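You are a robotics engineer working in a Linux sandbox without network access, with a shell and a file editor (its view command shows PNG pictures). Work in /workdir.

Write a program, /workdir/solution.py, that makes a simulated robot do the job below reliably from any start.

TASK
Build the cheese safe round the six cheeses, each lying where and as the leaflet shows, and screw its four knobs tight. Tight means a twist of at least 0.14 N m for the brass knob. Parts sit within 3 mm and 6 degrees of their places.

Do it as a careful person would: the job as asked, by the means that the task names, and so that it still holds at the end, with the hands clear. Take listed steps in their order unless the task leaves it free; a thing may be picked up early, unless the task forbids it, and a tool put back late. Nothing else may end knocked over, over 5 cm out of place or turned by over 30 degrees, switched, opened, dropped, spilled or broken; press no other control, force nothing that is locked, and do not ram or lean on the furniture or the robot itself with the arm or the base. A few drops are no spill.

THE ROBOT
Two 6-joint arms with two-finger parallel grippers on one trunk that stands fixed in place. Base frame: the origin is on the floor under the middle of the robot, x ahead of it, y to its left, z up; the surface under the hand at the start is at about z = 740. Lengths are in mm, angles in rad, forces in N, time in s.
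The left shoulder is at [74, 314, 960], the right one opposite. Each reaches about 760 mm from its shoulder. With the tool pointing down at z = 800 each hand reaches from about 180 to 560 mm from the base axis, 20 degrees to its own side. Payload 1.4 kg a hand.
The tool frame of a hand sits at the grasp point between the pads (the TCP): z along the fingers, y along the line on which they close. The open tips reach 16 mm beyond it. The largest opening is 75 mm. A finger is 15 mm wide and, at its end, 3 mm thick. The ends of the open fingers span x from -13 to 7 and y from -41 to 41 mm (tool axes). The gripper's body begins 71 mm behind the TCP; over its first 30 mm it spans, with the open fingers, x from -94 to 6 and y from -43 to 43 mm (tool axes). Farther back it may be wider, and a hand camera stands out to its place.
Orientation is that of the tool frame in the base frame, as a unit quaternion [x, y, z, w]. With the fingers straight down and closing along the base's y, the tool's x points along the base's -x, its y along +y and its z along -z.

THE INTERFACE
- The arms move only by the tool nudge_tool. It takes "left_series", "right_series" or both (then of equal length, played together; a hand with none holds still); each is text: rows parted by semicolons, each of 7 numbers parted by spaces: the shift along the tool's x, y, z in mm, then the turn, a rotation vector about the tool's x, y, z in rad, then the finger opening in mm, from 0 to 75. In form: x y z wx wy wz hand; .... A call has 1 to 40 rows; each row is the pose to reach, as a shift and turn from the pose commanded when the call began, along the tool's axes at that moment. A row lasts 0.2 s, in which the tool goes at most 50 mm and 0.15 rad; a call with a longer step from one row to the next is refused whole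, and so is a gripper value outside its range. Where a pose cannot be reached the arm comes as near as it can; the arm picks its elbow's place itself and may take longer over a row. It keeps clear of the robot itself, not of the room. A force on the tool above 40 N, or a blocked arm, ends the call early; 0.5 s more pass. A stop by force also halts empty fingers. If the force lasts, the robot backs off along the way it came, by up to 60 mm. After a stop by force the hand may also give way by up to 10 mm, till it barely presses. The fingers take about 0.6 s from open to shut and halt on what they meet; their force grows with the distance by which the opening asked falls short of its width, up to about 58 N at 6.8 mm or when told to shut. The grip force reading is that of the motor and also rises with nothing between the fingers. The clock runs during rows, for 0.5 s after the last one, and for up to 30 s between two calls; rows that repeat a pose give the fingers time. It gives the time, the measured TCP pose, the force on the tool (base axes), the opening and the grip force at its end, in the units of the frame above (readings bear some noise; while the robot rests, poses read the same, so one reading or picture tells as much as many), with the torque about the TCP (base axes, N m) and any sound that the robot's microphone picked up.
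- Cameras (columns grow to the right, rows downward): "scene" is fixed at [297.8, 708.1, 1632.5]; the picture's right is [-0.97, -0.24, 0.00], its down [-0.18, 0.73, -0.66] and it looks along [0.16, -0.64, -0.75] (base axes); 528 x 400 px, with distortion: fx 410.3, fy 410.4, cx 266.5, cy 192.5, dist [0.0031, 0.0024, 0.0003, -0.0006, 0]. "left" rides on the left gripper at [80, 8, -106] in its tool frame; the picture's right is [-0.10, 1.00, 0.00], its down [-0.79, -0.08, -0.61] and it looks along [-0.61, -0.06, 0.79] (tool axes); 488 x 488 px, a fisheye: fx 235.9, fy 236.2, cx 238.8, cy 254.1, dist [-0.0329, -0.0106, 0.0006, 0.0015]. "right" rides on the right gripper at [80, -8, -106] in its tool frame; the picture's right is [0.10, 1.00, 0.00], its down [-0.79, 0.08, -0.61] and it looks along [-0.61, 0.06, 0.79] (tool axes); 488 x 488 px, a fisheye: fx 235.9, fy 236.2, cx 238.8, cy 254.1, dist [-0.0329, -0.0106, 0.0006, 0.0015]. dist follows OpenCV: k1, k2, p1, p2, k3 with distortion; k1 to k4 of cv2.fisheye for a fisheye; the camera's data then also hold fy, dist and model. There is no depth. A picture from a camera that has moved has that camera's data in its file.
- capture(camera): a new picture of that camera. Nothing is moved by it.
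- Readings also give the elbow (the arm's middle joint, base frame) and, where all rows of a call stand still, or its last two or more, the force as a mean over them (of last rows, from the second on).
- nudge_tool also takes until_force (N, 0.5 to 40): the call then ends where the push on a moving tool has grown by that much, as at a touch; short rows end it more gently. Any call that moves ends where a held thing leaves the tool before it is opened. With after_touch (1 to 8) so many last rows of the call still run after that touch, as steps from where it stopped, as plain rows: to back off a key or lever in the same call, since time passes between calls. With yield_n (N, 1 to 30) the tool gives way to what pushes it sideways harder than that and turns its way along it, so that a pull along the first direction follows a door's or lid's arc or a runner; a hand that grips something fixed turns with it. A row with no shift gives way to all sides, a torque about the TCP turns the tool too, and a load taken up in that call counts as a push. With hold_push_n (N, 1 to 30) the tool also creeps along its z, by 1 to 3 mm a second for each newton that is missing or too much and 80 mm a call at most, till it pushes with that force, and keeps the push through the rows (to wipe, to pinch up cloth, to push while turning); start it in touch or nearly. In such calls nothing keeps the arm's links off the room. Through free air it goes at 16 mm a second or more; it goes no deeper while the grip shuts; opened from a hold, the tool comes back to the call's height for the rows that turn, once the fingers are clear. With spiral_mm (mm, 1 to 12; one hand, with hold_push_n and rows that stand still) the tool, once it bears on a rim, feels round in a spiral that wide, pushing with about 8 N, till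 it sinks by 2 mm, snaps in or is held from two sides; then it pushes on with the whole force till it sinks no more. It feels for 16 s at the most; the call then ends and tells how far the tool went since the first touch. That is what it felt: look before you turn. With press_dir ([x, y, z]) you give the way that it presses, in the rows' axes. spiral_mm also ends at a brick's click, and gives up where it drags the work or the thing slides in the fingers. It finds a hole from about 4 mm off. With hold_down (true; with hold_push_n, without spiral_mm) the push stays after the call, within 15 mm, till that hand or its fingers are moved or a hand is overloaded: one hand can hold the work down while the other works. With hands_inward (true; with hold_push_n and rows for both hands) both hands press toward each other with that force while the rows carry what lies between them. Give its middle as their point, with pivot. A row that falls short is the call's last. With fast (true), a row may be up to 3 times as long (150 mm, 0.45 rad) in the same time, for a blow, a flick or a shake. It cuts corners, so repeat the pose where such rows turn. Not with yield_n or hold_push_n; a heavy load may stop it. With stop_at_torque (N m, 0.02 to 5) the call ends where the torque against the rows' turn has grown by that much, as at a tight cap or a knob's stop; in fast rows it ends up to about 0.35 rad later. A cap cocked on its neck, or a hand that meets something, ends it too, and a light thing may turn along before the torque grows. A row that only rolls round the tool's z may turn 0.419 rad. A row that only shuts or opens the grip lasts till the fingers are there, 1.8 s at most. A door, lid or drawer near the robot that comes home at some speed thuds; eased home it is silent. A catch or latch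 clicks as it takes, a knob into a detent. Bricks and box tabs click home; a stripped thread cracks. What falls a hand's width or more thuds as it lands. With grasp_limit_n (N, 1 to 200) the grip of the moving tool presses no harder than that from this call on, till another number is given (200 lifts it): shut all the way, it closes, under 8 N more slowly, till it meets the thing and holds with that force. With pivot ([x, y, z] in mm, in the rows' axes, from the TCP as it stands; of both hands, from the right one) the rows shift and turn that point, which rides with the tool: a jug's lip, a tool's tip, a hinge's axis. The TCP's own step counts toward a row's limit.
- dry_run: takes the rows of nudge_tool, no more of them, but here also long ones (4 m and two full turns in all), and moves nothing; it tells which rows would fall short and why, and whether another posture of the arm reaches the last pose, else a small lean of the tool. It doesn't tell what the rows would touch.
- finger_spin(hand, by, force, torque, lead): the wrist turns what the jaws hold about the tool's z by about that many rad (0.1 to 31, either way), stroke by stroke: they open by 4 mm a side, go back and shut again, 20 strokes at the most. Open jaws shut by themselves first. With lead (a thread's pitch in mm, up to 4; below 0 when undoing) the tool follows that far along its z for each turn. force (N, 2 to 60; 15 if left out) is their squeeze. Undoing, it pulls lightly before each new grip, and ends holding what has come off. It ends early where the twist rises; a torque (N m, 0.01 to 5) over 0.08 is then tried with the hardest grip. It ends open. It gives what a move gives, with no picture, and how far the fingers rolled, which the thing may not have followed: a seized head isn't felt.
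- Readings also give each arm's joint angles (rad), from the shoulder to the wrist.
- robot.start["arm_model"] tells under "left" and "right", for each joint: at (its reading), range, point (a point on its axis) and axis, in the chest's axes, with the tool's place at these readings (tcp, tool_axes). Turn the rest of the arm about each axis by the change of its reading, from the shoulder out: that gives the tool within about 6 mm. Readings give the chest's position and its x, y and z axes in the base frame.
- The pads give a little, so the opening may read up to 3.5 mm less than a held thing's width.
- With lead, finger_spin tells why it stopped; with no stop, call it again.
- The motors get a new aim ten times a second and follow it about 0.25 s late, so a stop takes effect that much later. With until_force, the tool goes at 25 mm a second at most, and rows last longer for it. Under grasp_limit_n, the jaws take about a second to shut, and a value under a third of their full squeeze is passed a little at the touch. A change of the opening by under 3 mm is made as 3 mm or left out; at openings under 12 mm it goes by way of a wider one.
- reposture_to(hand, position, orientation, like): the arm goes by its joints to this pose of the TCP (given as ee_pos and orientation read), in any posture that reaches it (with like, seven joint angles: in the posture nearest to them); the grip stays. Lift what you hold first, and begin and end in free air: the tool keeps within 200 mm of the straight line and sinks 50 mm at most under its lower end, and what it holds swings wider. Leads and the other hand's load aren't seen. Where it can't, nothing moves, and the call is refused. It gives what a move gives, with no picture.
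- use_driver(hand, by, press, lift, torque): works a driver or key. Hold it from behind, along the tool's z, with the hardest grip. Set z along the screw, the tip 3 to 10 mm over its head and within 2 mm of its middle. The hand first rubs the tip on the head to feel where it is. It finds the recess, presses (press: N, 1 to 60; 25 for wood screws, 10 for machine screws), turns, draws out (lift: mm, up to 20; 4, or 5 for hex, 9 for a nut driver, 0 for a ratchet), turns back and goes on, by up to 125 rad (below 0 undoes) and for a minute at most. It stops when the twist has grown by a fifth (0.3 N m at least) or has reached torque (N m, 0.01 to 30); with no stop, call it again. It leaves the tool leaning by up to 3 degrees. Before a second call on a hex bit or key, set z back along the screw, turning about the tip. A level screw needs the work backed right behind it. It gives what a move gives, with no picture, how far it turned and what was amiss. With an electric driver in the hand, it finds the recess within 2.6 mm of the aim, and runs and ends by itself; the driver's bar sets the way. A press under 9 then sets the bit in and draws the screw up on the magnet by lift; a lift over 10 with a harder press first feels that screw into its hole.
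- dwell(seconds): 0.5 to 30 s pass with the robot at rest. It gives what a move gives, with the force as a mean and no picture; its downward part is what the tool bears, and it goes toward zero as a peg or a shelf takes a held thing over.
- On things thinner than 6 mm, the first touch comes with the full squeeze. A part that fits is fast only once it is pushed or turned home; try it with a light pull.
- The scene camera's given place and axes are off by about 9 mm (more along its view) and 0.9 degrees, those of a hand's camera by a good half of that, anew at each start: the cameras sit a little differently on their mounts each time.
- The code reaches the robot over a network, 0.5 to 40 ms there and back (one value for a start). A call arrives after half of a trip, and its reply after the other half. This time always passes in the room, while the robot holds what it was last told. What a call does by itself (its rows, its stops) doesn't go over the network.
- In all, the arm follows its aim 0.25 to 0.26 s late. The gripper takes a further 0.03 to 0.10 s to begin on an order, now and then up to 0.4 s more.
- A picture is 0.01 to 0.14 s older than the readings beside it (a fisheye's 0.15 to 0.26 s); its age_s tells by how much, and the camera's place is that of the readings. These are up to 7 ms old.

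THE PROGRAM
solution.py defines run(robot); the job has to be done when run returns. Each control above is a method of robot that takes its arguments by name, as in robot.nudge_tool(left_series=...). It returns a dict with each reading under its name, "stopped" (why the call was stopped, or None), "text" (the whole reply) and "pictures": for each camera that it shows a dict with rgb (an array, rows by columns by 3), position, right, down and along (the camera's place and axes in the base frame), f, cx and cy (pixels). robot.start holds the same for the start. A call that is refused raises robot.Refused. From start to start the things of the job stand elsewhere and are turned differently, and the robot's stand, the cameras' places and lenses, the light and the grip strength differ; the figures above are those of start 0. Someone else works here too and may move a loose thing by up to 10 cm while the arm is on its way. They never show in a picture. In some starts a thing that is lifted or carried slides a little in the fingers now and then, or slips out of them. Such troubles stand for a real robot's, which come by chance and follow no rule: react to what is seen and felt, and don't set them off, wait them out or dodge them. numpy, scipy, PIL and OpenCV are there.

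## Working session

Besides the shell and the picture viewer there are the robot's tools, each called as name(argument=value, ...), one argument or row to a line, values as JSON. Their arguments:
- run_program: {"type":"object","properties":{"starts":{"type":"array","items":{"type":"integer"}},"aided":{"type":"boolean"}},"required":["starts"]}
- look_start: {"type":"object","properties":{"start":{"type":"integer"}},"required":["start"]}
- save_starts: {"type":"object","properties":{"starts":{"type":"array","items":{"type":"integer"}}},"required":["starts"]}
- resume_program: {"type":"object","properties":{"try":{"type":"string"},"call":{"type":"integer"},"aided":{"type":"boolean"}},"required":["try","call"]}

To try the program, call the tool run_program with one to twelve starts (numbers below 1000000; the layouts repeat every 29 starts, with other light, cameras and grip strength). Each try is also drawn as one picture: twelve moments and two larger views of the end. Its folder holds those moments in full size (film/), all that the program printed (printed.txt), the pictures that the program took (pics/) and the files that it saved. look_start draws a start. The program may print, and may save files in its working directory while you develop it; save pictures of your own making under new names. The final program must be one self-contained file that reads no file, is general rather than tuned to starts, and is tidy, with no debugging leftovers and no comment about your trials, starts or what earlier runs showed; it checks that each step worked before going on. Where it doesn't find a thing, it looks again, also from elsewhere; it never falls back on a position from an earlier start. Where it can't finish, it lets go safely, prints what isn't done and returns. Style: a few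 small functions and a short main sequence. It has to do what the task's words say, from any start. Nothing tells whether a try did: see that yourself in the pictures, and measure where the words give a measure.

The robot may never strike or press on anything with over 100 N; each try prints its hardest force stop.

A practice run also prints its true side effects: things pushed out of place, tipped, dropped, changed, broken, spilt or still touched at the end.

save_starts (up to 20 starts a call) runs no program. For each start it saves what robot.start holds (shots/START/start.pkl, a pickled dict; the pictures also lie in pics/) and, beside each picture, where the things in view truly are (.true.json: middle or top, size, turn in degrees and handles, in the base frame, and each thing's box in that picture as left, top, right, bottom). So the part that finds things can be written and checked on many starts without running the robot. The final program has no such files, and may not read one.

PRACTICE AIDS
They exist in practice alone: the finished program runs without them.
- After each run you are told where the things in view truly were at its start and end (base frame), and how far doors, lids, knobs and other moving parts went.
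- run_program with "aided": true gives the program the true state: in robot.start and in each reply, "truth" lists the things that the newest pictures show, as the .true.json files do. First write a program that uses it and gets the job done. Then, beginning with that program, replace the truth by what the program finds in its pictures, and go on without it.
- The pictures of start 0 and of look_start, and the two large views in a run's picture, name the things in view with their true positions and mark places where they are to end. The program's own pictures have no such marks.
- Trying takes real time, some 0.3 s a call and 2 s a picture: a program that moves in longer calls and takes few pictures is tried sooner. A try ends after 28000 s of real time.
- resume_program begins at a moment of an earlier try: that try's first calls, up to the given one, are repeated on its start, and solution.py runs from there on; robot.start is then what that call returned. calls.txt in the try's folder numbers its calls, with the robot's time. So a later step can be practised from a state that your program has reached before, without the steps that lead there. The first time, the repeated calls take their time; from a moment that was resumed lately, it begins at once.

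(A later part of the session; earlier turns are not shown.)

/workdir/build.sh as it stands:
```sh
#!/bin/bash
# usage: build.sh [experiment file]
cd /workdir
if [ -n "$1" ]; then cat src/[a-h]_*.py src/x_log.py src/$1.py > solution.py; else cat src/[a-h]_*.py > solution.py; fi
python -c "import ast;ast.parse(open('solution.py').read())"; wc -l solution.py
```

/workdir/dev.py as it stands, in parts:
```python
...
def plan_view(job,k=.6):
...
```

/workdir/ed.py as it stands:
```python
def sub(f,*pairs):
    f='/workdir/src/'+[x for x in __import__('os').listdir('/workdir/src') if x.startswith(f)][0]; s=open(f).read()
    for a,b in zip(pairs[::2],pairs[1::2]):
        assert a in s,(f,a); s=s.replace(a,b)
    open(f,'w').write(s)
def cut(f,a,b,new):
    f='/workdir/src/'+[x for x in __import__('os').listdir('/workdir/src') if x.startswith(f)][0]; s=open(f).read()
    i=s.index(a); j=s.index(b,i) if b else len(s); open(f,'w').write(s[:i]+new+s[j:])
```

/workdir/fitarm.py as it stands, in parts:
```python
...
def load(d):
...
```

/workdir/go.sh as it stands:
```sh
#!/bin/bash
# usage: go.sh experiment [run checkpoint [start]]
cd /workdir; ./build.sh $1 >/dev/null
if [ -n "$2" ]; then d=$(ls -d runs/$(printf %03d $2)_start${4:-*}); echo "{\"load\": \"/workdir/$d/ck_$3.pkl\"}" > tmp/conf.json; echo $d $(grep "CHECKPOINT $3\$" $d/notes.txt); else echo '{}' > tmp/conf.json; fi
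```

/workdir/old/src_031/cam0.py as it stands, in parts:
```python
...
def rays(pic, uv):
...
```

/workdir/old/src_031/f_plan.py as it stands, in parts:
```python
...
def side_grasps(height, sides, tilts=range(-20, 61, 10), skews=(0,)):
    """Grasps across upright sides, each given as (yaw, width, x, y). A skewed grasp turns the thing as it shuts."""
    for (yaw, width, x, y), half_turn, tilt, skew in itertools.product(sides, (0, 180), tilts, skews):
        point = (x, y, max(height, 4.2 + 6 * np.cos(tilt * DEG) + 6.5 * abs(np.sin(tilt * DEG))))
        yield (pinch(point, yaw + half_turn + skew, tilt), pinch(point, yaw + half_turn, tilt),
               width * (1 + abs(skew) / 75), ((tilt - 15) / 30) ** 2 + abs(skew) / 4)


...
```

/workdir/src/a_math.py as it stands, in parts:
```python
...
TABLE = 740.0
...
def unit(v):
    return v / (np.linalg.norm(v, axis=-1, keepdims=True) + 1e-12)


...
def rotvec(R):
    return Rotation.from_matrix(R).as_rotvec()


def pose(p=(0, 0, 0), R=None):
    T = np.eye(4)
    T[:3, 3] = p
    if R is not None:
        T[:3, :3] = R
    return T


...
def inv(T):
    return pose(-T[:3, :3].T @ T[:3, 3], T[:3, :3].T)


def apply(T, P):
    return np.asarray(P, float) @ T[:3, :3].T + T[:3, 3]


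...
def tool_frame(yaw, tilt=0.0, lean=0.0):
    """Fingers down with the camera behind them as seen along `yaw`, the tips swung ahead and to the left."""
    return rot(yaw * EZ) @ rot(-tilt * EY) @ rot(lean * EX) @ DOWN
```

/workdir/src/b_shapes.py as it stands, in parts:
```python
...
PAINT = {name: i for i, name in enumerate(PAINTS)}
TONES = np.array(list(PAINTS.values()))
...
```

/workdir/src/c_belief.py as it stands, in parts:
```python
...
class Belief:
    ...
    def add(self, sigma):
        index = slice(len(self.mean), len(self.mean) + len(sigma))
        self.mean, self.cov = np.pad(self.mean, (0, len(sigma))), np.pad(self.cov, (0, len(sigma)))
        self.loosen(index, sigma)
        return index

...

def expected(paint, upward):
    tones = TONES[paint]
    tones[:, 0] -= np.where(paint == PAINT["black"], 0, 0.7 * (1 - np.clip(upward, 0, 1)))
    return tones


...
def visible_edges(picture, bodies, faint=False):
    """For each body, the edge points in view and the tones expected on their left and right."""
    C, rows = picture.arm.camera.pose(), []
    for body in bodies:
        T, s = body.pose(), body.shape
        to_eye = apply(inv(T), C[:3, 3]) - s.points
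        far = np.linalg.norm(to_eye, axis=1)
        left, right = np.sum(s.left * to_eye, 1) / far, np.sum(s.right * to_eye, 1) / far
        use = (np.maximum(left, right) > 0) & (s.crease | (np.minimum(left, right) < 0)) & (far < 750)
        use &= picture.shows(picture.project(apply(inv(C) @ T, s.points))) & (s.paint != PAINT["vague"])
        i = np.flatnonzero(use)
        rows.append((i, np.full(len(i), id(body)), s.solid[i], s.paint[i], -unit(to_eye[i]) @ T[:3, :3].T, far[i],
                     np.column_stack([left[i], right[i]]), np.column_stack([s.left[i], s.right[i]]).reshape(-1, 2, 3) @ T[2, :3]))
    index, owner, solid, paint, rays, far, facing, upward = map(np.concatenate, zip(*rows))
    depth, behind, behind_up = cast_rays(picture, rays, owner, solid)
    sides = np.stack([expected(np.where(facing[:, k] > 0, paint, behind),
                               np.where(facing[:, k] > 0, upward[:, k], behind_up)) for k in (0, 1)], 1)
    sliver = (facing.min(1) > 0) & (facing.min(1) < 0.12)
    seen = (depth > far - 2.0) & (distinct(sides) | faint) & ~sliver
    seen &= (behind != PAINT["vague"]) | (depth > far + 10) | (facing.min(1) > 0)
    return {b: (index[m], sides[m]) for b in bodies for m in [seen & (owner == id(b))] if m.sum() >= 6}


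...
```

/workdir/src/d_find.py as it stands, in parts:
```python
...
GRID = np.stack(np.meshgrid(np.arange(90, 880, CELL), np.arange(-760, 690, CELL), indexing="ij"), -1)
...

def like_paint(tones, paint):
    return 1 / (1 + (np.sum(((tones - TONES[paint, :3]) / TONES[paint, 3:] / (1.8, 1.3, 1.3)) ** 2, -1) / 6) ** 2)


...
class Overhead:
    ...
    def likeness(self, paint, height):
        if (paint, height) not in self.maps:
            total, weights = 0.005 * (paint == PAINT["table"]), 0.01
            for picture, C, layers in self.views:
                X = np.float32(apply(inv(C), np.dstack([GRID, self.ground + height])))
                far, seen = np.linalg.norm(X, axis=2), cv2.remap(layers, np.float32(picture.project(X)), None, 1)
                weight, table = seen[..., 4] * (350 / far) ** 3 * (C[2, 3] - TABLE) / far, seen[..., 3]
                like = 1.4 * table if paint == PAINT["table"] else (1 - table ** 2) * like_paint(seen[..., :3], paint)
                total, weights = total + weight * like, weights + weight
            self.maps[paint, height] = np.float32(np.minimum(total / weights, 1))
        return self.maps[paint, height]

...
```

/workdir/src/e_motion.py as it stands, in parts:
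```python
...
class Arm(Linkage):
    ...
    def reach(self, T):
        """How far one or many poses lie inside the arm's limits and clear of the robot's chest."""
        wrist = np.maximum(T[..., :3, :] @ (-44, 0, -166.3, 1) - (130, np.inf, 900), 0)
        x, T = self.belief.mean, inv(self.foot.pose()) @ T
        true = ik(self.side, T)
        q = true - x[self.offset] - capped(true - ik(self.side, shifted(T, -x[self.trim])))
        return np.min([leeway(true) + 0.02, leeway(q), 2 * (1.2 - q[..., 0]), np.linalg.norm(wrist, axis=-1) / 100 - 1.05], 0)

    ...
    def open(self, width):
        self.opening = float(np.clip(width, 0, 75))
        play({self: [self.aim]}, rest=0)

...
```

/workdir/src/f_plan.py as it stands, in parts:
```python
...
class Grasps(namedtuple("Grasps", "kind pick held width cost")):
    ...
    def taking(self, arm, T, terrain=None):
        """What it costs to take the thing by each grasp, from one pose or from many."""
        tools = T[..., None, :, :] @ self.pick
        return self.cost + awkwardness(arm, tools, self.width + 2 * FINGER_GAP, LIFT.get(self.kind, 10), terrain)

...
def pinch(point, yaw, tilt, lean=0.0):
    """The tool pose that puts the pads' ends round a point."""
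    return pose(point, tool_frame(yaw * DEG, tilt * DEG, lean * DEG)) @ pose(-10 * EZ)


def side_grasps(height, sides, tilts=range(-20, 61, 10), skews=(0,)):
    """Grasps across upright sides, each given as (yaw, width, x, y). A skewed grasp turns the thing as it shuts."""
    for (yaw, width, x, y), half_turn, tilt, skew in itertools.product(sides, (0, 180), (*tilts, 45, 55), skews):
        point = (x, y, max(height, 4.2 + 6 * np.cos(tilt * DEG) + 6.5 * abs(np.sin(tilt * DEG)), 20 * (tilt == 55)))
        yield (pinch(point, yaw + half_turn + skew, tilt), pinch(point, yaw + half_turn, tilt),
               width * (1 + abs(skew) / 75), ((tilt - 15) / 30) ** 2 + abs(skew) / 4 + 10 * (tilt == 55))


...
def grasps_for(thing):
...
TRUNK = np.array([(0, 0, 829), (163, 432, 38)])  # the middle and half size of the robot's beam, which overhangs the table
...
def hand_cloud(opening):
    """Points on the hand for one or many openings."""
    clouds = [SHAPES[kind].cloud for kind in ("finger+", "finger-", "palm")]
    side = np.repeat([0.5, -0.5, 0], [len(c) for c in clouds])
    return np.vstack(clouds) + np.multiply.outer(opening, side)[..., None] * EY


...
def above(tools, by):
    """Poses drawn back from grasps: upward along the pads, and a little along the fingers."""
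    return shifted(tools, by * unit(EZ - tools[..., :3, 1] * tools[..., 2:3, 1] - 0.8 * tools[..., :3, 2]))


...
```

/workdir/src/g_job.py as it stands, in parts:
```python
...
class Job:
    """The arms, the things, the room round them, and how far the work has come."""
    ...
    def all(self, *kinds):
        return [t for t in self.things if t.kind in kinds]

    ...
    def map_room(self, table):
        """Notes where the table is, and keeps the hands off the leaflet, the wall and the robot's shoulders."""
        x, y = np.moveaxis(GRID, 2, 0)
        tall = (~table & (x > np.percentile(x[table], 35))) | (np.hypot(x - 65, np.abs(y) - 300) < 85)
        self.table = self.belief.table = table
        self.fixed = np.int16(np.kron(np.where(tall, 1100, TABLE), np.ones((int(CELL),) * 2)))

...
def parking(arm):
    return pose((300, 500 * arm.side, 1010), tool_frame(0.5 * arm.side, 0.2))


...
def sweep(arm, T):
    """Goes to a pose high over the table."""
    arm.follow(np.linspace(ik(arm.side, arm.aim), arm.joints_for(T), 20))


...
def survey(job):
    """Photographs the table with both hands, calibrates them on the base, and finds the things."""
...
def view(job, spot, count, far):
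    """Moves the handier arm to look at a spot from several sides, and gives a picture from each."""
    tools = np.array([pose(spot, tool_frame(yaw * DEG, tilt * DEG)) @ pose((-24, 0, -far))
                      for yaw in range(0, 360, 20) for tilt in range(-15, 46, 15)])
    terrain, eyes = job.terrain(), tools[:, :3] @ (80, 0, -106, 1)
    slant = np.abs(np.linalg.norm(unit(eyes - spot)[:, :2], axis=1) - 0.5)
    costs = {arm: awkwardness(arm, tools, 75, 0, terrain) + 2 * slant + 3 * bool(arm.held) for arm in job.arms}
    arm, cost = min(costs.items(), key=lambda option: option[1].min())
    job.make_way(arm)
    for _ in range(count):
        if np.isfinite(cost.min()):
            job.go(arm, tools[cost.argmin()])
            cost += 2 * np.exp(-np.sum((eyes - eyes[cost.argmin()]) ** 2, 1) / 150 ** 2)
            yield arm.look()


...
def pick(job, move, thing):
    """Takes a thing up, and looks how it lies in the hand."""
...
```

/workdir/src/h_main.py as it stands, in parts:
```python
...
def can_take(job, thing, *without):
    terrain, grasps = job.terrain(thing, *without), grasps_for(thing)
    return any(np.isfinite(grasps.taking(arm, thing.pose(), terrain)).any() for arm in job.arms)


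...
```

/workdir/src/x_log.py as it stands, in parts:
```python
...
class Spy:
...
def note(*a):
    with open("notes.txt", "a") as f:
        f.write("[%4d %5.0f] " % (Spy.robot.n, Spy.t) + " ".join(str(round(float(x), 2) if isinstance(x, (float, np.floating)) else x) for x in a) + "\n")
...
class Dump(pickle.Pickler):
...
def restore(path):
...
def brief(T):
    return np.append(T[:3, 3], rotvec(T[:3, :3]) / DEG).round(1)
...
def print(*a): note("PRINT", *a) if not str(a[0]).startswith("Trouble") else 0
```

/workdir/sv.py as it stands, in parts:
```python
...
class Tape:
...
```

```bash
cd /workdir && sed -n 280,349p src/c_belief.py; ls runs/044_start14/ck_*; cat src/x_log.py | sed -n 1,71p; cat src/x2.py
```

```text
    seen = apply(inv(C), X)
    uv = picture.project(seen)
    slope = (picture.project(seen[:, None] + 0.01 * C[:3, :3]) - uv[:, None]) / 0.01
    along = unit(np.einsum("ni,nij->nj", body.shape.along[index] @ T[:3, :3].T, slope))
    normal = along[:, ::-1] * (-1, 1)
    g = np.einsum("nij,nj->ni", slope, normal)
    return uv, normal, np.hstack([g, np.cross(X, g)])


def search_edges(picture, uv, normal, sides, sigma):
    """The likeliest edge on each normal: its offset in pixels and the belief in it."""
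    reach = int(2.5 * sigma.max()) + 2
    steps = np.arange(-2 * reach - 4, 2 * reach + 5) / 2
    profile = picture.colours(uv[:, None] + steps[:, None] * normal[:, None])
    tones, steps = picture.tones(profile), steps[4:-4]
    rise = np.linalg.norm(profile[:, 2:] - profile[:, :-2], axis=2)
    before, here, after = rise[:, 2:-4], rise[:, 3:-3], rise[:, 4:-2]
    offset = steps + 0.25 * np.clip((after - before) / np.maximum(2 * here - before - after, 1e-6), -1, 1)
    offset -= 0.2 * np.tanh(2 * (tones[:, :-8, 0] - tones[:, 8:, 0]))
    strength = (here / (profile[:, 4:-4].mean(2) + 25) / 0.1) ** 2
    misfit = sum(np.minimum((((t - sides[:, k, None, :3]) / sides[:, k, None, 3:]) ** 2).sum(2), 9)
                 for k, t in enumerate((tones[:, :-8], tones[:, 8:])))
    chance = ((here > before) & (here >= after)) * strength / (1 + strength) * np.exp(-misfit / 4)
    chance *= np.exp(-0.5 * (offset / sigma[:, None]) ** 2)
    best = np.arange(len(uv)), chance.argmax(1)
    return offset[best], chance[best] / (chance.sum(1) + 0.04)


def fit(picture, bodies, rounds=7, widest=12.0, jolt=0.0):
    """Fits the bodies' edges to the picture, updates the belief, and tells how well each body matched (0 to 1)."""
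    belief, camera = picture.arm.belief, picture.arm.camera
    prior, scores, cov = belief.mean, {}, belief.cov
    belief.mean = prior + jolt
    for n in range(rounds):
        if n in (0, rounds // 2, rounds - 2):
            edges = visible_edges(picture, bodies, n == rounds - 2)
        H, pull, eye = np.zeros_like(cov), np.zeros_like(prior), camera.jacobian()
        for body, (index, sides) in edges.items():
            uv, normal, J = edge_geometry(picture, body, index)
            A = body.jacobian() - eye
            doubt = np.sqrt(np.maximum(np.sum(J @ (A @ belief.cov @ A.T) * J, 1), 0))
            sigma = np.hypot(0.7, np.minimum(doubt, widest) * max(0, 1 - n / (rounds - 2.0)) ** 2)
            offset, weight = search_edges(picture, uv, normal, sides, sigma)
            scores[body] = weight[distinct(sides)].sum() / max(distinct(sides).sum(), 1), distinct(sides).sum()
            weight *= min(1, 25 / (weight.sum() + 1e-6)) / (0.6 * sigma) ** 2
            H += A.T @ (J.T * weight) @ J @ A
            pull += A.T @ (J.T @ (weight * offset))
        cov = np.linalg.solve(np.eye(len(H)) + belief.cov @ H, belief.cov)
        belief.mean = prior + cov @ (pull + H @ (belief.mean - prior))
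    belief.cov = (cov + cov.T) / 2
    return scores


def overall(scores):
    return sum(match * n for match, n in scores) / (sum(n for _, n in scores) + 3)


def best_fit(picture, bodies, tries, enough=0.7):
    """Fits from several starting points, drawn from the belief, till one matches well."""
    belief, rng, results = picture.arm.belief, np.random.default_rng(0), []
    mean, cov = belief.mean, belief.cov
    while len(results) < tries and not (results and results[-1][0] > enough):
        belief.mean, belief.cov = mean, cov
        jolt = rng.multivariate_normal(0 * mean, cov, check_valid="ignore") if results else 0.0
        scores = fit(picture, bodies, 12, 8 if results else 12, jolt)
        results.append((overall(scores.values()), belief.mean, belief.cov))
    match, belief.mean, belief.cov = max(results, key=lambda result: result[0])
    return match


runs/044_start14/ck_failed.pkl
runs/044_start14/ck_look103.pkl
runs/044_start14/ck_look108.pkl
runs/044_start14/ck_look112.pkl
runs/044_start14/ck_look31.pkl
runs/044_start14/ck_look37.pkl
runs/044_start14/ck_look41.pkl
runs/044_start14/ck_look47.pkl
runs/044_start14/ck_look51.pkl
runs/044_start14/ck_look55.pkl
runs/044_start14/ck_look61.pkl
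runs/044_start14/ck_look66.pkl
runs/044_start14/ck_look73.pkl
runs/044_start14/ck_look77.pkl
runs/044_start14/ck_look81.pkl
runs/044_start14/ck_look87.pkl
runs/044_start14/ck_look92.pkl
runs/044_start14/ck_look96.pkl
runs/044_start14/ck_survey.pkl


import pickle, time, os, io, json
class Spy:
    def __init__(s, robot, n=0): s.r, s.start, s.Refused, s.log, s.n = robot, robot.start, robot.Refused, [robot.start], n
    def __getattr__(s, name):
        def call(**kw):
            s.n += 1
            r = getattr(s.r, name)(**kw); k = dict(r, call=name, args=kw, n=s.n)
            k.pop("pictures", None)
            if "t" in r: Spy.t = r["t"]
            if r.get("stopped") or "out of reach" in r.get("text", ""): note("!!", r.get("stopped"), [l for l in r["text"].split("\n") if "reach" in l])
            s.log.append(k); s.last = r; return r
        return call
Spy.t, Spy.robot = 0, None
T0 = time.time()
np.set_printoptions(precision=2, suppress=True, linewidth=200)
def note(*a):
    with open("notes.txt", "a") as f:
        f.write("[%4d %5.0f] " % (Spy.robot.n, Spy.t) + " ".join(str(round(float(x), 2) if isinstance(x, (float, np.floating)) else x) for x in a) + "\n")
Picture.__getstate__ = lambda s: {k: v for k, v in s.__dict__.items() if k != "rgb"}
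Picture.__setstate__ = lambda s, d: s.__dict__.update(d, rgb=cv2.GaussianBlur(d["raw"].astype(np.float32), (0, 0), 0.6))
class Dump(pickle.Pickler):
    def persistent_id(s, o):
        if isinstance(o, Spy): return "robot"
        if isinstance(o, dict) and "left_ee_pos" in o and "pictures" in o: return "start"
        if isinstance(o, Shape): return "shape:" + next(k for k, v in SHAPES.items() if v is o)
        if isinstance(o, type) and globals().get(o.__name__) is o and o.__module__ == Spy.__module__: return "class:" + o.__name__
class Load(pickle.Unpickler):
    def persistent_load(s, k):
        return Spy.robot if k == "robot" else getattr(Spy.robot, "start", None) if k == "start" else SHAPES[k[6:]] if k.startswith("shape:") else globals()[k[6:]]
def checkpoint(job, name):
    import gzip; name = name.replace("#", str(Spy.robot.n))
    with gzip.open("ck_%s.pkl" % name, "wb", 1) as f: Dump(f).dump((Spy.robot.n, job))
    note("CHECKPOINT", name)
def restore(path):
    import gzip
    n, job = Load(gzip.open(path, "rb")).load()
    if Spy.robot: Spy.robot.n = n
    job.map_room(job.table)
    for arm in job.arms:
        arm.__dict__.setdefault("blocked", []); arm.__dict__.setdefault("held_width", arm.width)
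        if not hasattr(arm, "trim"):
            b = job.belief; arm.trim = b.add((1.5, 1.5, 1.5)); i = np.arange(len(b.mean)); f = arm.foot.index.start
            i[f:f + 3], i[arm.trim] = i[arm.trim].copy(), i[f:f + 3].copy(); b.mean, b.cov = b.mean[i], b.cov[np.ix_(i, i)]
    for t in job.things: t.__dict__.setdefault("trail", []); t.__dict__.setdefault("losses", 0)
    if not hasattr(job, "slots"):
        job.rack = job.things[4]; job.site = job.base.pose(); job.rack_home = job.rack.pose()
        job.slots = {t: [(t.parent, t.local())] for t in job.things if t.parent in job.things[3:5]}
        job.unchecked, job.checks, job.askew, job.tight = set(), Counter(), set(), set()
    return job
def snap(picture, bodies):
    os.makedirs("snaps", exist_ok=True)
    rows = []
    for b, (i, s) in visible_edges(picture, bodies, True).items():
        uv, nrm, J = edge_geometry(picture, b, i); o, w = search_edges(picture, uv, nrm, s, np.full(len(i), .7))
        rows.append((b.kind, uv.astype(np.float32), w.astype(np.float16)))
    pickle.dump((cv2.imencode(".jpg", picture.raw[..., ::-1], [1, 95])[1], rows), open("snaps/%04d.pkl" % Spy.robot.n, "wb"))
def brief(T):
    return np.append(T[:3, 3], rotvec(T[:3, :3]) / DEG).round(1)
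def run(robot):
    conf = json.load(open("/workdir/tmp/conf.json"))
    Spy.robot = robot = Spy(robot)
    try:
        job = restore(conf["load"]) if conf.get("load") else None
        experiment(robot, job)
    except Exception:
        import traceback; note(traceback.format_exc())
    finally:
        pickle.dump(robot.log[1:], open("log.pkl", "wb")); note("real time", time.time() - T0, "cpu", time.process_time(), "MB", __import__("resource").getrusage(0).ru_maxrss // 1024)
def print(*a): note("PRINT", *a) if not str(a[0]).startswith("Trouble") else 0
def experiment(robot, job):
    stage = json.load(open("/workdir/tmp/conf.json")).get("load", "ck_none.pkl").split("ck_")[-1][:-4]
    if job is None:
        job = Job(robot); survey(job); checkpoint(job, "survey")
    for arm in job.arms:
        arm.robot = robot; arm.reply = robot.start if stage != "none" else arm.reply
    try:
        if stage in ("none", "survey", "cleared"):
            bring_base(job); checkpoint(job, "based")
        build(job)
        finish(job)
        note("ALL DONE")
    except Hopeless as trouble:
        note("NOT DONE", trouble); checkpoint(job, "failed")
    stand_clear(job)
    for t in job.things:
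        if t.parent is job.base: note("final", t.kind, brief(t.local()))
```

```bash
cd /workdir && export OMP_NUM_THREADS=1 && sed -n 3,11p src/b_shapes.py && python - <<'E'
import sys; sys.path.insert(0,'/workdir')
from ed import *
sub('c','''def expected(paint, upward):
    tones = TONES[paint]
''','''def shade(x):
    """What is added to tones and their spreads so far ahead of the robot, whose shadow may fall there."""
    return np.multiply.outer(np.clip((260 - x) / 50, 0, 1), (-0.7, 0, 0, 0.6, 0.1, 0.04))


def expected(paint, upward, P):
    tones = TONES[paint] + shade(P[:, 0]) * ((P[:, 2] < TABLE + 80) & (paint != PAINT["black"]))[:, None]
''','''    sides = np.stack([expected(np.where(facing[:, k] > 0, paint, behind),
                               np.where(facing[:, k] > 0, upward[:, k], behind_up)) for k in (0, 1)], 1)
''','''    sides = np.stack([expected(np.where(faces, paint, behind), np.where(faces, up, behind_up), C[:3, 3] + (rays.T * far).T)
                      for faces, up in zip(facing.T > 0, upward.T)], 1)
''')
sub('d','''def like_paint(tones, paint):
    return 1 / (1 + (np.sum(((tones - TONES[paint, :3]) / TONES[paint, 3:] / (1.8, 1.3, 1.3)) ** 2, -1) / 6) ** 2)
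''','''def like_paint(tones, paint, x=np.inf):
    mean, sigma = np.split(TONES[paint] + shade(x) * (1, 1, 1, 0.5, 1, 1), 2, -1)
    return 1 / (1 + (np.sum(((tones - mean) / sigma / (1.8, 1.3, 1.3)) ** 2, -1) / 6) ** 2)
''','''                like = 1.4 * table if paint == PAINT["table"] else (1 - table ** 2) * like_paint(seen[..., :3], paint)
''','''                like = (1.4 * table if paint == PAINT["table"]
                        else (1 - table ** 2) * like_paint(seen[..., :3], paint, GRID[:, :1, 0]))
''')
E
cat sv2.py; grep -n "SEARCH\|MISSING\|CHECKP" runs/044_start14/notes.txt | head -14
```

```text
# The tone of a top face (log brightness, log red over blue, greenness), then how much each of these varies.
PAINTS = {
    "table": (4.75, -0.25, 0.02, 0.45, 0.12, 0.04), "marble": (5.33, 0.1, 0.02, 0.3, 0.11, 0.04),
    "mat": (5.15, 0.68, 0.21, 0.3, 0.2, 0.07), "hole": (3.9, 0.35, 0.05, 0.6, 0.4, 0.1),
    "pine": (4.85, 0.8, 0.11, 0.42, 0.25, 0.06), "teak": (4.3, 1.2, 0.03, 0.42, 0.33, 0.12),
    "brass": (4.4, 1.2, 0.33, 0.7, 0.4, 0.15), "white": (5.45, 0.13, 0.03, 0.3, 0.13, 0.04),
    "yellow": (5.0, 1.2, 0.39, 0.35, 0.28, 0.08), "orange": (5.05, 1.05, 0.2, 0.35, 0.28, 0.07),
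    "grey": (5.15, 0.09, 0.01, 0.3, 0.11, 0.04), "black": (3.6, 0.2, 0.02, 0.55, 0.25, 0.07),
    "vague": (4.7, 0.2, 0.04, 0.6, 0.5, 0.1)}
from sv import *
import resource
for st in map(int,sys.argv[2].split(',')):
    t0=time.time(); job=Job(Tape(int(sys.argv[1]),st)); survey(job); E=[]
    for t in truth(st):
        k=KIND[t['name']]; c=[u for u in job.all(k) if u.known]
        if c: E.append(min(((u.pose()-true_pose(t))[:2,3] for u in c),key=np.linalg.norm))
    E=np.array(E); print(st,'mean',E.mean(0),'max dev',np.abs(E-E.mean(0)).max(0),'%d s'%(time.time()-t0),resource.getrusage(0).ru_maxrss//1024,'MB')
8:[  27    51] MISSING ['log', 'knob']
9:[  27    51] CHECKPOINT survey
10:[  31    90] CHECKPOINT look31
12:[  31    90] SEARCH log [ 270. -100.  740.]  [ 558.6 -288.2  740.     0.     0.    10.8] 0.0
13:[  37   108] CHECKPOINT look37
15:[  37   108] SEARCH log [ 559. -288.  754.] close
16:[  41   119] CHECKPOINT look41
18:[  41   119] SEARCH log [ 480. -100.  740.]  [ 554.9 -345.   740.     0.     0.   149.9] 0.0
19:[  47   134] CHECKPOINT look47
21:[  47   134] SEARCH log [ 555. -345.  754.] close
22:[  51   145] CHECKPOINT look51
24:[  51   145] SEARCH log [270. 150. 740.] 
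25:[  55   162] CHECKPOINT look55
27:[  55   162] SEARCH log [ 270. -350.  740.]  [ 569.8 -272.7  740.    -0.    -0.    98. ] 0.05
```

```bash
cd /workdir && export OMP_NUM_THREADS=1 && cat sv.py | head -30; V=1 timeout 570 python sv2.py 44 14 2>&1 | cut -c1-300 | tail -12
```

```text
"""Offline survey from a run's logged calls: python sv.py run starts"""
from dev import *
import study2
class Tape:
    class Refused(Exception): pass
    def __init__(s,run,st):
        s.start=start(st%29) if st<29 else None
        s.L=log(run,st); s.P={r['n']:f for r,last,f in study2.pictures(run,st)}; s.k=0; s.n=0
    def nudge_tool(s,**kw):
        r=s.L[s.k]; s.k+=1; s.n=s.k; assert r['call']=='nudge_tool'; return r
    def capture(s,camera):
        r=s.L[s.k]; s.k+=1; s.n=s.k; return {'pictures':{camera:study2.load(s.P[r['n']])}}
def pictures(run,st):
    job=Job(Tape(run,st)); sweep(job.left, parking(job.left))
    right,left=list(overview(job.right)),list(overview(job.left)); return job,right,left
if __name__=='__main__':
    import dev
    for st in map(int,sys.argv[2].split(',')):
        job,right,left=pictures(int(sys.argv[1]),st)
        for own in (right,left):
            m=best_fit(own[0].recall(), own[0].arm.parts, 12, 0.8); a=own[0].arm
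            print(st,a.hand,'fingers',round(m,2),job.belief.mean[a.camera.index]/spread(1,1,1,1,1,1))
  offers [('base', np.float64(0.87), array([592., -22., 740.]), 0, 83), ('base', np.float64(0.87), array([595., -25., 740.]), 0, 82), ('base', np.float64(0.87), array([591., -21., 740.]), 0, 83), ('base', np.float64(0.21), array([458., 212., 740.]), 0, 91)]
  offers [('base', np.float64(0.89), array([595., -41., 740.]), 0, 76), ('base', np.float64(0.89), array([595., -42., 740.]), 0, 76), ('base', np.float64(0.89), array([596., -41., 740.]), 0, 76), ('base', np.float64(0.89), array([594., -43., 740.]), 0, 76)]
  offers [('roof', np.float64(0.81), array([ 433., -426.,  740.]), 0, 81), ('shelf', np.float64(0.74), array([ 246., -358.,  740.]), 0, 91), ('shelf', np.float64(0.53), array([ 246., -371.,  740.]), 0, 91), ('shelf', np.float64(0.51), array([ 282., -358.,  740.]), 0, 91), ('shelf', np.float64(0.47),
  offers [('post rack', np.float64(0.7), array([290., 213., 740.]), 0, 86), ('post rack', np.float64(0.7), array([290., 213., 740.]), 0, 86), ('post rack', np.float64(0.69), array([290., 213., 740.]), 0, 86), ('post rack', np.float64(0.6), array([290., 213., 740.]), 0, -94), ('post rack', np.float64
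  offers [('panel rack', np.float64(0.78), array([465., 241., 740.]), 0, -96), ('panel rack', np.float64(0.77), array([466., 241., 740.]), 0, -96), ('panel rack', np.float64(0.62), array([465., 242., 740.]), 0, 84), ('panel rack', np.float64(0.62), array([465., 241., 740.]), 0, 84), ('panel rack', n
  offers []
  offers [('knob', np.float64(0.63), array([175., 305., 740.]), 0, -1), ('knob', np.float64(0.45), array([ 129., -291.,  740.]), 0, 0), ('knob', np.float64(0.35), array([ 133., -325.,  740.]), 0, 0), ('knob', np.float64(0.3), array([ 131., -264.,  740.]), 0, -1)]
MISSING []
14 mean [-1.91 -0.24] max dev [1.28 1.73] 50 s 249 MB
```

```bash
cd /workdir && export OMP_NUM_THREADS=1 && python - <<'E'
import sys; sys.path.insert(0,'/workdir')
from ed import *
sub('g','''    slant = np.abs(np.linalg.norm(unit(eyes - spot)[:, :2], axis=1) - 0.5)
''','''    slant = np.abs(np.linalg.norm(unit(eyes - spot)[:, :2], axis=1) - 0.5) + (eyes[:, 0] < TRUNK[1, 0] + 10)
''')
E
cat > tmp/t1.py <<'E'
import sys; sys.path.insert(0,'/workdir')
from sv import *
job=Job(Tape(44,14)); survey(job)
for t in job.all('log','knob'):
    terrain, grasps = job.terrain(t), grasps_for(t)
    print(t.kind, brief(t.pose()), [(np.isfinite(c).sum(), c.min().round(1), np.isfinite(grasps.taking(a,t.pose())).sum()) for a in job.arms for c in [grasps.taking(a,t.pose(),terrain)]], can_take(job,t,*job.all('post')))
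cv2.imwrite('tmp/m.png',plan_view(job))
E
python tmp/t1.py 2>&1 | tail
```

```text
MISSING []
log [184.3  32.2 739.9  -0.    0.   51.8] [(np.int64(11), np.float64(3.0), np.int64(26)), (np.int64(20), np.float64(3.0), np.int64(55))] True
knob [469.2 431.9 740.2  -0.    0.   -1.4] [(np.int64(96), np.float64(0.6), np.int64(145)), (np.int64(0), np.float64(inf), np.int64(0))] True
knob [ 414.3 -130.7  740.2   -0.     0.1    0.4] [(np.int64(45), np.float64(0.9), np.int64(64)), (np.int64(120), np.float64(0.6), np.int64(145))] True
knob [254.  -30.5 740.1  -0.    0.    4. ] [(np.int64(55), np.float64(1.0), np.int64(89)), (np.int64(57), np.float64(1.0), np.int64(88))] True
knob [174.9 304.6 740.1   0.1   0.   -0.9] [(np.int64(0), np.float64(inf), np.int64(11)), (np.int64(0), np.float64(inf), np.int64(0))] False
```

View /workdir/tmp/m.png

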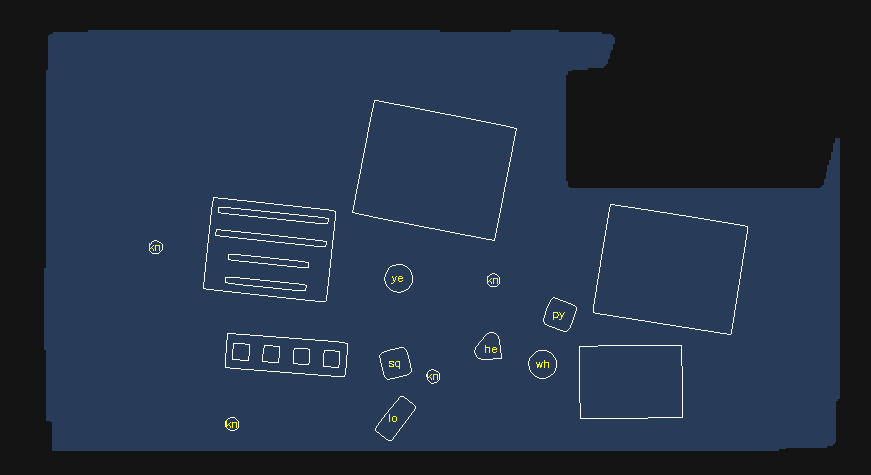

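```bash
cd /workdir && export OMP_NUM_THREADS=1 && cat > tmp/t1.py <<'E'
import sys; sys.path.insert(0,'/workdir')
from sv import *
import gzip
job=Job(Tape(44,14)); survey(job)
Spy.robot=type('R',(),{'n':27,'start':None})()
for a in job.arms: a.robot=None
with gzip.open('tmp/job14.pkl','wb',1) as f: Dump(f).dump((27,job))
t=min(job.all('knob'),key=lambda t:t.pose()[0,3]); g=grasps_for(t); a=job.left
c=g.taking(a,t.pose())
for i in np.flatnonzero(np.isfinite(c)):
    T=t.pose()@g.pick[i]; P=apply(T,hand_cloud(32))
    print(T[:3,0],T[:3,2],a.reach(T).round(2),'trunk',np.max(np.abs(P-TRUNK[0])-TRUNK[1],1).min().round(),'cyl',(np.hypot(P[:,0]-65,P[:,1]-300)-85).min().round())
E
python tmp/t1.py 2>&1 | tail -12; grep -n "palm\|finger" src/b_shapes.py | head; python - <<'E'
import json,glob
for s in range(29):
    K=set()
    for f in glob.glob('/workdir/shots/%d/pics/*.true.json'%s):
        for t in json.load(open(f))['things']:
            if t['centre'][0]<235: K.add((t['name'][:12],round(t['centre'][0]),round(t['centre'][1])))
    if K: print(s,sorted(K))
E
```

```text
MISSING []
[-0.94  0.01  0.34] [-0.34  0.01 -0.94] 0.42 trunk 15.0 cyl -28.0
[-0.98  0.01  0.17] [-0.17  0.   -0.98] 0.15 trunk 9.0 cyl -55.0
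[-0.91 -0.23  0.34] [-0.33 -0.08 -0.94] 0.39 trunk 9.0 cyl -30.0
[-0.95 -0.24  0.17] [-0.17 -0.04 -0.98] 0.13 trunk 5.0 cyl -56.0
[-0.82 -0.46  0.34] [-0.3  -0.17 -0.94] 0.29 trunk 3.0 cyl -29.0
[-0.86 -0.48  0.17] [-0.15 -0.08 -0.98] 0.06 trunk -5.0 cyl -47.0
[-0.67 -0.65  0.34] [-0.25 -0.24 -0.94] 0.13 trunk -6.0 cyl -21.0
[-0.65  0.67  0.34] [-0.24  0.25 -0.94] 0.11 trunk -8.0 cyl -17.0
[-0.81  0.48  0.34] [-0.29  0.18 -0.94] 0.27 trunk 2.0 cyl -26.0
[-0.9   0.26  0.34] [-0.33  0.09 -0.94] 0.38 trunk 9.0 cyl -30.0
[-0.95  0.27  0.17] [-0.17  0.05 -0.98] 0.12 trunk 4.0 cyl -55.0
169:def finger_shape(side):
179:def palm_shape():
194:    "finger+": finger_shape(1), "finger-": finger_shape(-1), "palm": palm_shape()}
4 [('heart cheese', 230, 48), ('round white ', 226, -122), ('round yellow', 232, -304)]
8 [('heart cheese', 233, -318)]
14 [('log cheese', 186, 32)]
19 [('pyramid chee', 224, -201), ('round white ', 218, -48)]
22 [('log cheese', 224, 272), ('round white ', 220, 106)]
```

View /workdir/shots/14/pics/000_scene.png

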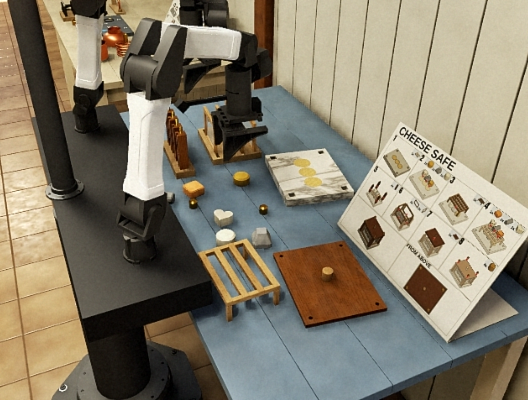

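```bash
cd /workdir && cat src/x4.py; sed -n 169,186p src/b_shapes.py; grep -n "def tool_frame" -A4 src/a_math.py; grep -n "SHOULDER\|^FOOT" src/a_math.py | head -3
```

```text
def experiment(robot, job):
    job = Job(robot); rng = np.random.default_rng(1); out = []
    sweep(job.left, parking(job.left)); sweep(job.right, parking(job.right))
    for arm, count in ((job.left, 330), (job.right, 70)):
        sweep(arm, pose((430, 200 * arm.side, 950), tool_frame(0, 0)))
        while count:
            R = rot(np.append(rng.uniform(-1, 1, 2) * 1.1, 0)) @ tool_frame(rng.uniform(-2.4, 2.4))
            A = pose((rng.uniform(380, 450), rng.uniform(-150, 620) * arm.side, rng.choice([760, rng.uniform(750, 1050)])), R)
            way = np.array([shifted(A, -d * EX) for d in range(0, 330, 10)])
            ok = np.minimum.accumulate(leeway(ik(arm.side, way)) > 0.05)
            if ok.sum() < 14 or leeway(ik(arm.side, np.array([between(arm.aim, A, t) for t in np.linspace(0, 1, 12)]))).min() < 0.03: continue
            way = way[ok]; count -= 1
            rows = np.round([(*D[:3, 3], *rotvec(D[:3, :3]), 75) for D in inv(arm.aim) @ way], 5)
            try: r = robot.dry_run(**{arm.hand + "_series": "; ".join(" ".join("%.5f" % v for v in row) for row in rows)})["text"]
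            except robot.Refused as e: r = str(e)
            out.append((arm.side, way, r))
        sweep(arm, parking(arm))
    pickle.dump(out, open("dry.pkl", "wb"))
def finger_shape(side):
    def level(z, near, thick):
        far, pad = -6.9 - 0.84 * (16 - z), 0.15 + 0.03 * (16 - z)
        outline = np.array([(far, pad), (near, pad), (near, thick), (far, thick)]) * (1, side)
        return z, outline[::side]
    tip, knuckle, root = level(16, 6, 2.8), level(-11.4, 6.25, 7.55), level(-40, 6.45, 19.2)
    return Shape([Solid("black", knuckle, tip), Solid("black", root, knuckle),
                  Solid("vague", level(-69, 7, 25), level(-52, 7, 25), level(-39, 6.45, 18.7))], 2.0)


def palm_shape():
    """The gripper's body, the wrist, and the camera on its bracket."""
    return Shape([prism("vague", rect(51, 45, -44), -90, -63), prism("vague", disc(32, -44, n=10), -280, -90),
                  prism("vague", rect(15, 17, 89), -140, -122), prism("vague", rect(8, 15, 80), -122, -104),
                  prism("vague", rect(47, 5, 35), -140, -120)]
                 + [Solid("vague", (-62.5, rect(51, y, -44))) for y in (10, 28)], 6)


150:def tool_frame(yaw, tilt=0.0, lean=0.0):
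151-    """Fingers down with the camera behind them as seen along `yaw`, the tips swung ahead and to the left."""
152-    return rot(yaw * EZ) @ rot(-tilt * EY) @ rot(lean * EX) @ DOWN
153-
154-
```

```bash
cd /workdir && cat > src/x4.py <<'E'
def experiment(robot, job):
    job = Job(robot); arm = job.left
    sweep(job.left, parking(job.left)); sweep(job.right, parking(job.right))
    sweep(arm, pose((300, 400, 900), tool_frame(0, -0.3)))
    for x in (170, 178):
      for tilt in (-10, -20, -25, -30, -40):
        res = []
        for yaw in (-30, -15, 0, 15, 30, 45, 60):
            T = pinch((x, 302, 752), yaw, tilt); way = [above(T, 100), above(T, 60), above(T, 30), T]
            rows = np.round([(*D[:3, 3], *rotvec(D[:3, :3]), 32) for D in inv(arm.aim) @ way], 5)
            r = robot.dry_run(left_series="; ".join(" ".join("%.5f" % v for v in row) for row in rows))["text"]
            P = apply(T, hand_cloud(32))
            note(x, tilt, yaw, "cyl", np.hypot(P[:, 0] - 65, P[:, 1] - 300).min().round(), "reach", arm.reach(T), r.replace("\n", " ")[:200])
E
./go.sh x4
```

```text
(no output)
```

run_program(
  starts=[14],
  aided=true,
)

```text
start 14: the program ran to its end; ended at 11 s after 73 calls; force stops 0; side effects: none; picture: runs/046_start14/film.png
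truly, at the start (base frame, mm): marble base middle [599.0, -31.0, 752.0], turned -101.0 degrees; grooved post middle [298.0, 289.0, 820.0], turned 85.0 degrees; grooved post middle [294.0, 239.0, 820.0], turned 85.0 degrees; grooved post middle [290.0, 189.0, 820.0], turned 85.0 degrees; grooved post middle [286.0, 139.0, 820.0], turned 85.0 degrees; short gauze panel middle [409.0, 248.0, 800.0], turned -96.0 degrees; short gauze panel middle [447.0, 244.0, 800.0], turned -96.0 degrees; long gauze panel middle [485.0, 239.0, 800.0], turned -96.0 degrees; long gauze panel middle [523.0, 235.0, 800.0], turned -96.0 degrees; slatted shelf middle [248.0, -358.0, 768.0], turned -89.0 degrees; wooden roof middle [435.0, -424.0, 758.0], turned 81.0 degrees; round white cheese middle [277.0, -212.0, 757.0], turned 110.0 degrees; pyramid cheese middle [359.0, -240.0, 759.0], turned -110.0 degrees; round yellow cheese middle [419.0, 27.0, 753.0], turned 61.0 degrees; heart cheese middle [302.0, -126.0, 752.0], turned -40.0 degrees; log cheese middle [186.0, 32.0, 754.0], turned -125.0 degrees
truly, at the end (base frame, mm): marble base middle [599.0, -31.0, 752.0], turned -101.0 degrees; grooved post middle [298.0, 289.0, 820.0], turned 85.0 degrees; grooved post middle [294.0, 239.0, 820.0], turned 85.0 degrees; grooved post middle [290.0, 189.0, 820.0], turned 85.0 degrees; grooved post middle [286.0, 139.0, 820.0], turned 85.0 degrees; short gauze panel middle [409.0, 248.0, 800.0], turned -96.0 degrees; short gauze panel middle [447.0, 244.0, 800.0], turned -96.0 degrees; long gauze panel middle [485.0, 239.0, 800.0], turned -96.0 degrees; long gauze panel middle [523.0, 235.0, 800.0], turned -96.0 degrees; slatted shelf middle [248.0, -358.0, 768.0], turned -89.0 degrees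; wooden roof middle [435.0, -424.0, 758.0], turned 81.0 degrees; round white cheese middle [277.0, -212.0, 757.0], turned 110.0 degrees; pyramid cheese middle [359.0, -240.0, 759.0], turned -110.0 degrees; round yellow cheese middle [419.0, 27.0, 753.0], turned 61.0 degrees; heart cheese middle [302.0, -126.0, 752.0], turned -40.0 degrees; log cheese middle [186.0, 32.0, 754.0], turned -125.0 degrees
```

```bash
cd /workdir && cut -c13-150 runs/046_start14/notes.txt | head -36
```

```text
 170 -10 -30 cyl 39.0 reach 0.01 left hand would fall short: row 1, 2, 3, 4 (row 1: the arm would meet the robot's body; short by 18.0 mm 
 170 -10 -15 cyl 25.0 reach 0.08 left hand would fall short: row 1, 2, 3, 4 (row 1: the arm would meet the robot's body; short by 16.0 mm 
 170 -10 0 cyl 26.0 reach 0.1 left hand would fall short: row 1, 2, 3, 4 (row 1: the arm would meet the robot's body; short by 26.0 mm and
 170 -10 15 cyl 24.0 reach 0.08 left hand would fall short: row 1, 2, 3, 4 (row 1: the arm would meet the robot's body; short by 26.0 mm a
 170 -10 30 cyl 36.0 reach 0.01 left hand would fall short: row 1, 2, 3, 4 (row 1: the arm would meet the robot's body; short by 24.0 mm a
 170 -10 45 cyl 56.0 reach -0.11 left hand would fall short: row 1, 2, 3, 4 (row 1: the arm would meet the robot's body; short by 25.0 mm 
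 170 -10 60 cyl 73.0 reach -0.26 left hand would fall short: row 1, 2, 3, 4 (row 1: the arm would meet the robot's body; short by 33.0 mm 
 170 -20 -30 cyl 53.0 reach 0.23 left hand would fall short: row 1, 2, 3, 4 (row 1: the arm would meet the robot's body; short by 11.0 mm 
 170 -20 -15 cyl 50.0 reach 0.33 left hand would fall short: row 2, 3, 4 (row 2: the arm would meet the robot's body; short by 22.0 mm and
 170 -20 0 cyl 52.0 reach 0.37 left hand would fall short: row 2, 3, 4 (row 2: the arm would meet the robot's body; short by 11.0 mm and 0
 170 -20 15 cyl 50.0 reach 0.33 left hand would fall short: row 2, 3, 4 (row 2: the arm would meet the robot's body; short by 19.0 mm and 
 170 -20 30 cyl 52.0 reach 0.23 left hand would fall short: row 1, 2, 3, 4 (row 1: the arm would meet the robot's body; short by 9.0 mm an
 170 -20 45 cyl 60.0 reach 0.07 left hand would fall short: row 1, 2, 3, 4 (row 1: the arm would meet the robot's body; short by 19.0 mm a
 170 -20 60 cyl 73.0 reach -0.14 left hand would fall short: row 1, 2, 3, 4 (row 1: the arm would meet the robot's body; short by 28.0 mm 
 170 -25 -30 cyl 64.0 reach 0.34 left hand would fall short: row 1, 2, 3, 4 (row 1: the arm would meet the robot's body; short by 6.0 mm a
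 170 -25 -15 cyl 64.0 reach 0.45 left hand would fall short: row 2, 3, 4 (row 2: the arm would meet the robot's body; short by 4.0 mm and 
 170 -25 0 cyl 67.0 reach 0.49 every row is in reach
 170 -25 15 cyl 64.0 reach 0.45 left hand would fall short: row 2, 3, 4 (row 2: the arm would meet the robot's body; short by 9.0 mm and 0
 170 -25 30 cyl 63.0 reach 0.34 left hand would fall short: row 1, 2, 3, 4 (row 1: the arm would meet the robot's body; short by 6.0 mm an
 170 -25 45 cyl 67.0 reach 0.16 left hand would fall short: row 1, 2, 3, 4 (row 1: the arm would meet the robot's body; short by 17.0 mm a
 170 -25 60 cyl 75.0 reach -0.08 left hand would fall short: row 1, 2, 3, 4 (row 1: the arm would meet the robot's body; short by 27.0 mm 
 170 -30 -30 cyl 76.0 reach 0.44 left hand would fall short: row 2, 3, 4 (row 2: the arm would meet the robot's body; short by 41.0 mm and
 170 -30 -15 cyl 78.0 reach 0.57 left hand would fall short: row 3, 4 (row 3: the arm would meet the robot's body; short by 24.0 mm and 0.
 170 -30 0 cyl 81.0 reach 0.61 every row is in reach
 170 -30 15 cyl 78.0 reach 0.57 left hand would fall short: row 3, 4 (row 3: the arm would meet the robot's body; short by 28.0 mm and 0.0
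 170 -30 30 cyl 76.0 reach 0.44 left hand would fall short: row 2, 3, 4 (row 2: the arm would meet the robot's body; short by 38.0 mm and 
 170 -30 45 cyl 76.0 reach 0.24 left hand would fall short: row 1, 2, 3, 4 (row 1: the arm would meet the robot's body; short by 13.0 mm a
 170 -30 60 cyl 79.0 reach -0.02 left hand would fall short: row 1, 2, 3, 4 (row 1: the arm would meet the robot's body; short by 24.0 mm 
 170 -40 -30 cyl 89.0 reach 0.62 left hand would fall short: row 2, 3, 4 (row 2: the arm would meet the robot's body; short by 21.0 mm and
 170 -40 -15 cyl 93.0 reach 0.69 every row is in reach
 170 -40 0 cyl 98.0 reach 0.67 every row is in reach
 170 -40 15 cyl 94.0 reach 0.68 every row is in reach
 170 -40 30 cyl 90.0 reach 0.62 left hand would fall short: row 2, 3, 4 (row 2: the arm would meet the robot's body; short by 21.0 mm and 
 170 -40 45 cyl 88.0 reach 0.39 left hand would fall short: row 1, 2, 3, 4 (row 1: the arm would meet the robot's body; short by 7.0 mm an
 170 -40 60 cyl 87.0 reach 0.09 left hand would fall short: row 1, 2, 3, 4 (row 1: the arm would meet the robot's body; short by 20.0 mm a
 178 -10 -30 cyl 45.0 reach 0.08 left hand would fall short: row 1, 2, 3, 4 (row 1: the arm would meet the robot's body; short by 7.0 mm a
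```

```bash
cd /workdir && export OMP_NUM_THREADS=1 && grep "^.............178" runs/046_start14/notes.txt | grep "every row" | cut -c13-60; python - <<'E'
import sys; sys.path.insert(0,'/workdir')
from ed import *
sub('g','np.abs(y) - 300) < 85','np.abs(y) - 300) < 66')
sub('f','def side_grasps(height, sides, tilts=range(-20, 61, 10), skews=(0,)):','def side_grasps(height, sides, skews=(0,), tilts=(-30, -25, *range(-20, 41, 10), 45, 50, 55, 60)):',
'(0, 180), (*tilts, 45, 55), skews)','(0, 180), tilts, skews)')
E
cat > tmp/t1.py <<'E'
import sys; sys.path.insert(0,'/workdir')
from sv import *
job=restore('tmp/job14.pkl')
t=min(job.all('knob'),key=lambda t:t.pose()[0,3]); g=grasps_for(t); a=job.left
for wo in ([],job.all('post')):
  c=g.taking(a,t.pose(),job.terrain(t,*wo))
  for i in np.flatnonzero(np.isfinite(c)):
    T=t.pose()@g.pick[i]; print(len(wo),T[:3,0],T[:3,2],c[i])
E
python tmp/t1.py
```

```text
 178 -20 -15 cyl 58.0 reach 0.41 every row is in
 178 -20 0 cyl 60.0 reach 0.45 every row is in r
 178 -20 15 cyl 58.0 reach 0.41 every row is in 
 178 -25 -15 cyl 72.0 reach 0.53 every row is in
 178 -25 0 cyl 75.0 reach 0.57 every row is in r
 178 -25 15 cyl 72.0 reach 0.53 every row is in 
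 178 -30 -15 cyl 86.0 reach 0.65 every row is in
 178 -30 0 cyl 89.0 reach 0.69 every row is in r
 178 -30 15 cyl 86.0 reach 0.65 every row is in 
 178 -40 -15 cyl 101.0 reach 0.66 every row is i
 178 -40 0 cyl 106.0 reach 0.65 every row is in 
 178 -40 15 cyl 102.0 reach 0.66 every row is in
0 [-0.76 -0.42  0.5 ] [-0.44 -0.24 -0.87] 3.7777724820685394
0 [-0.79 -0.44  0.42] [-0.37 -0.2  -0.91] 10.153974612605161
0 [-0.62 -0.6   0.5 ] [-0.36 -0.35 -0.87] 10.740722696033824
4 [-0.91  0.01  0.42] [-0.42  0.01 -0.91] 4.053860665150131
4 [-0.88 -0.22  0.42] [-0.41 -0.1  -0.91] 6.072579185341388
4 [-0.76 -0.42  0.5 ] [-0.44 -0.24 -0.87] 3.7777724820685394
4 [-0.79 -0.44  0.42] [-0.37 -0.2  -0.91] 10.153974612605161
4 [-0.62 -0.6   0.5 ] [-0.36 -0.35 -0.87] 10.740722696033824
4 [-0.78  0.46  0.42] [-0.36  0.22 -0.91] 10.171020559899663
4 [-0.87  0.25  0.42] [-0.41  0.12 -0.91] 10.07785555058446
```

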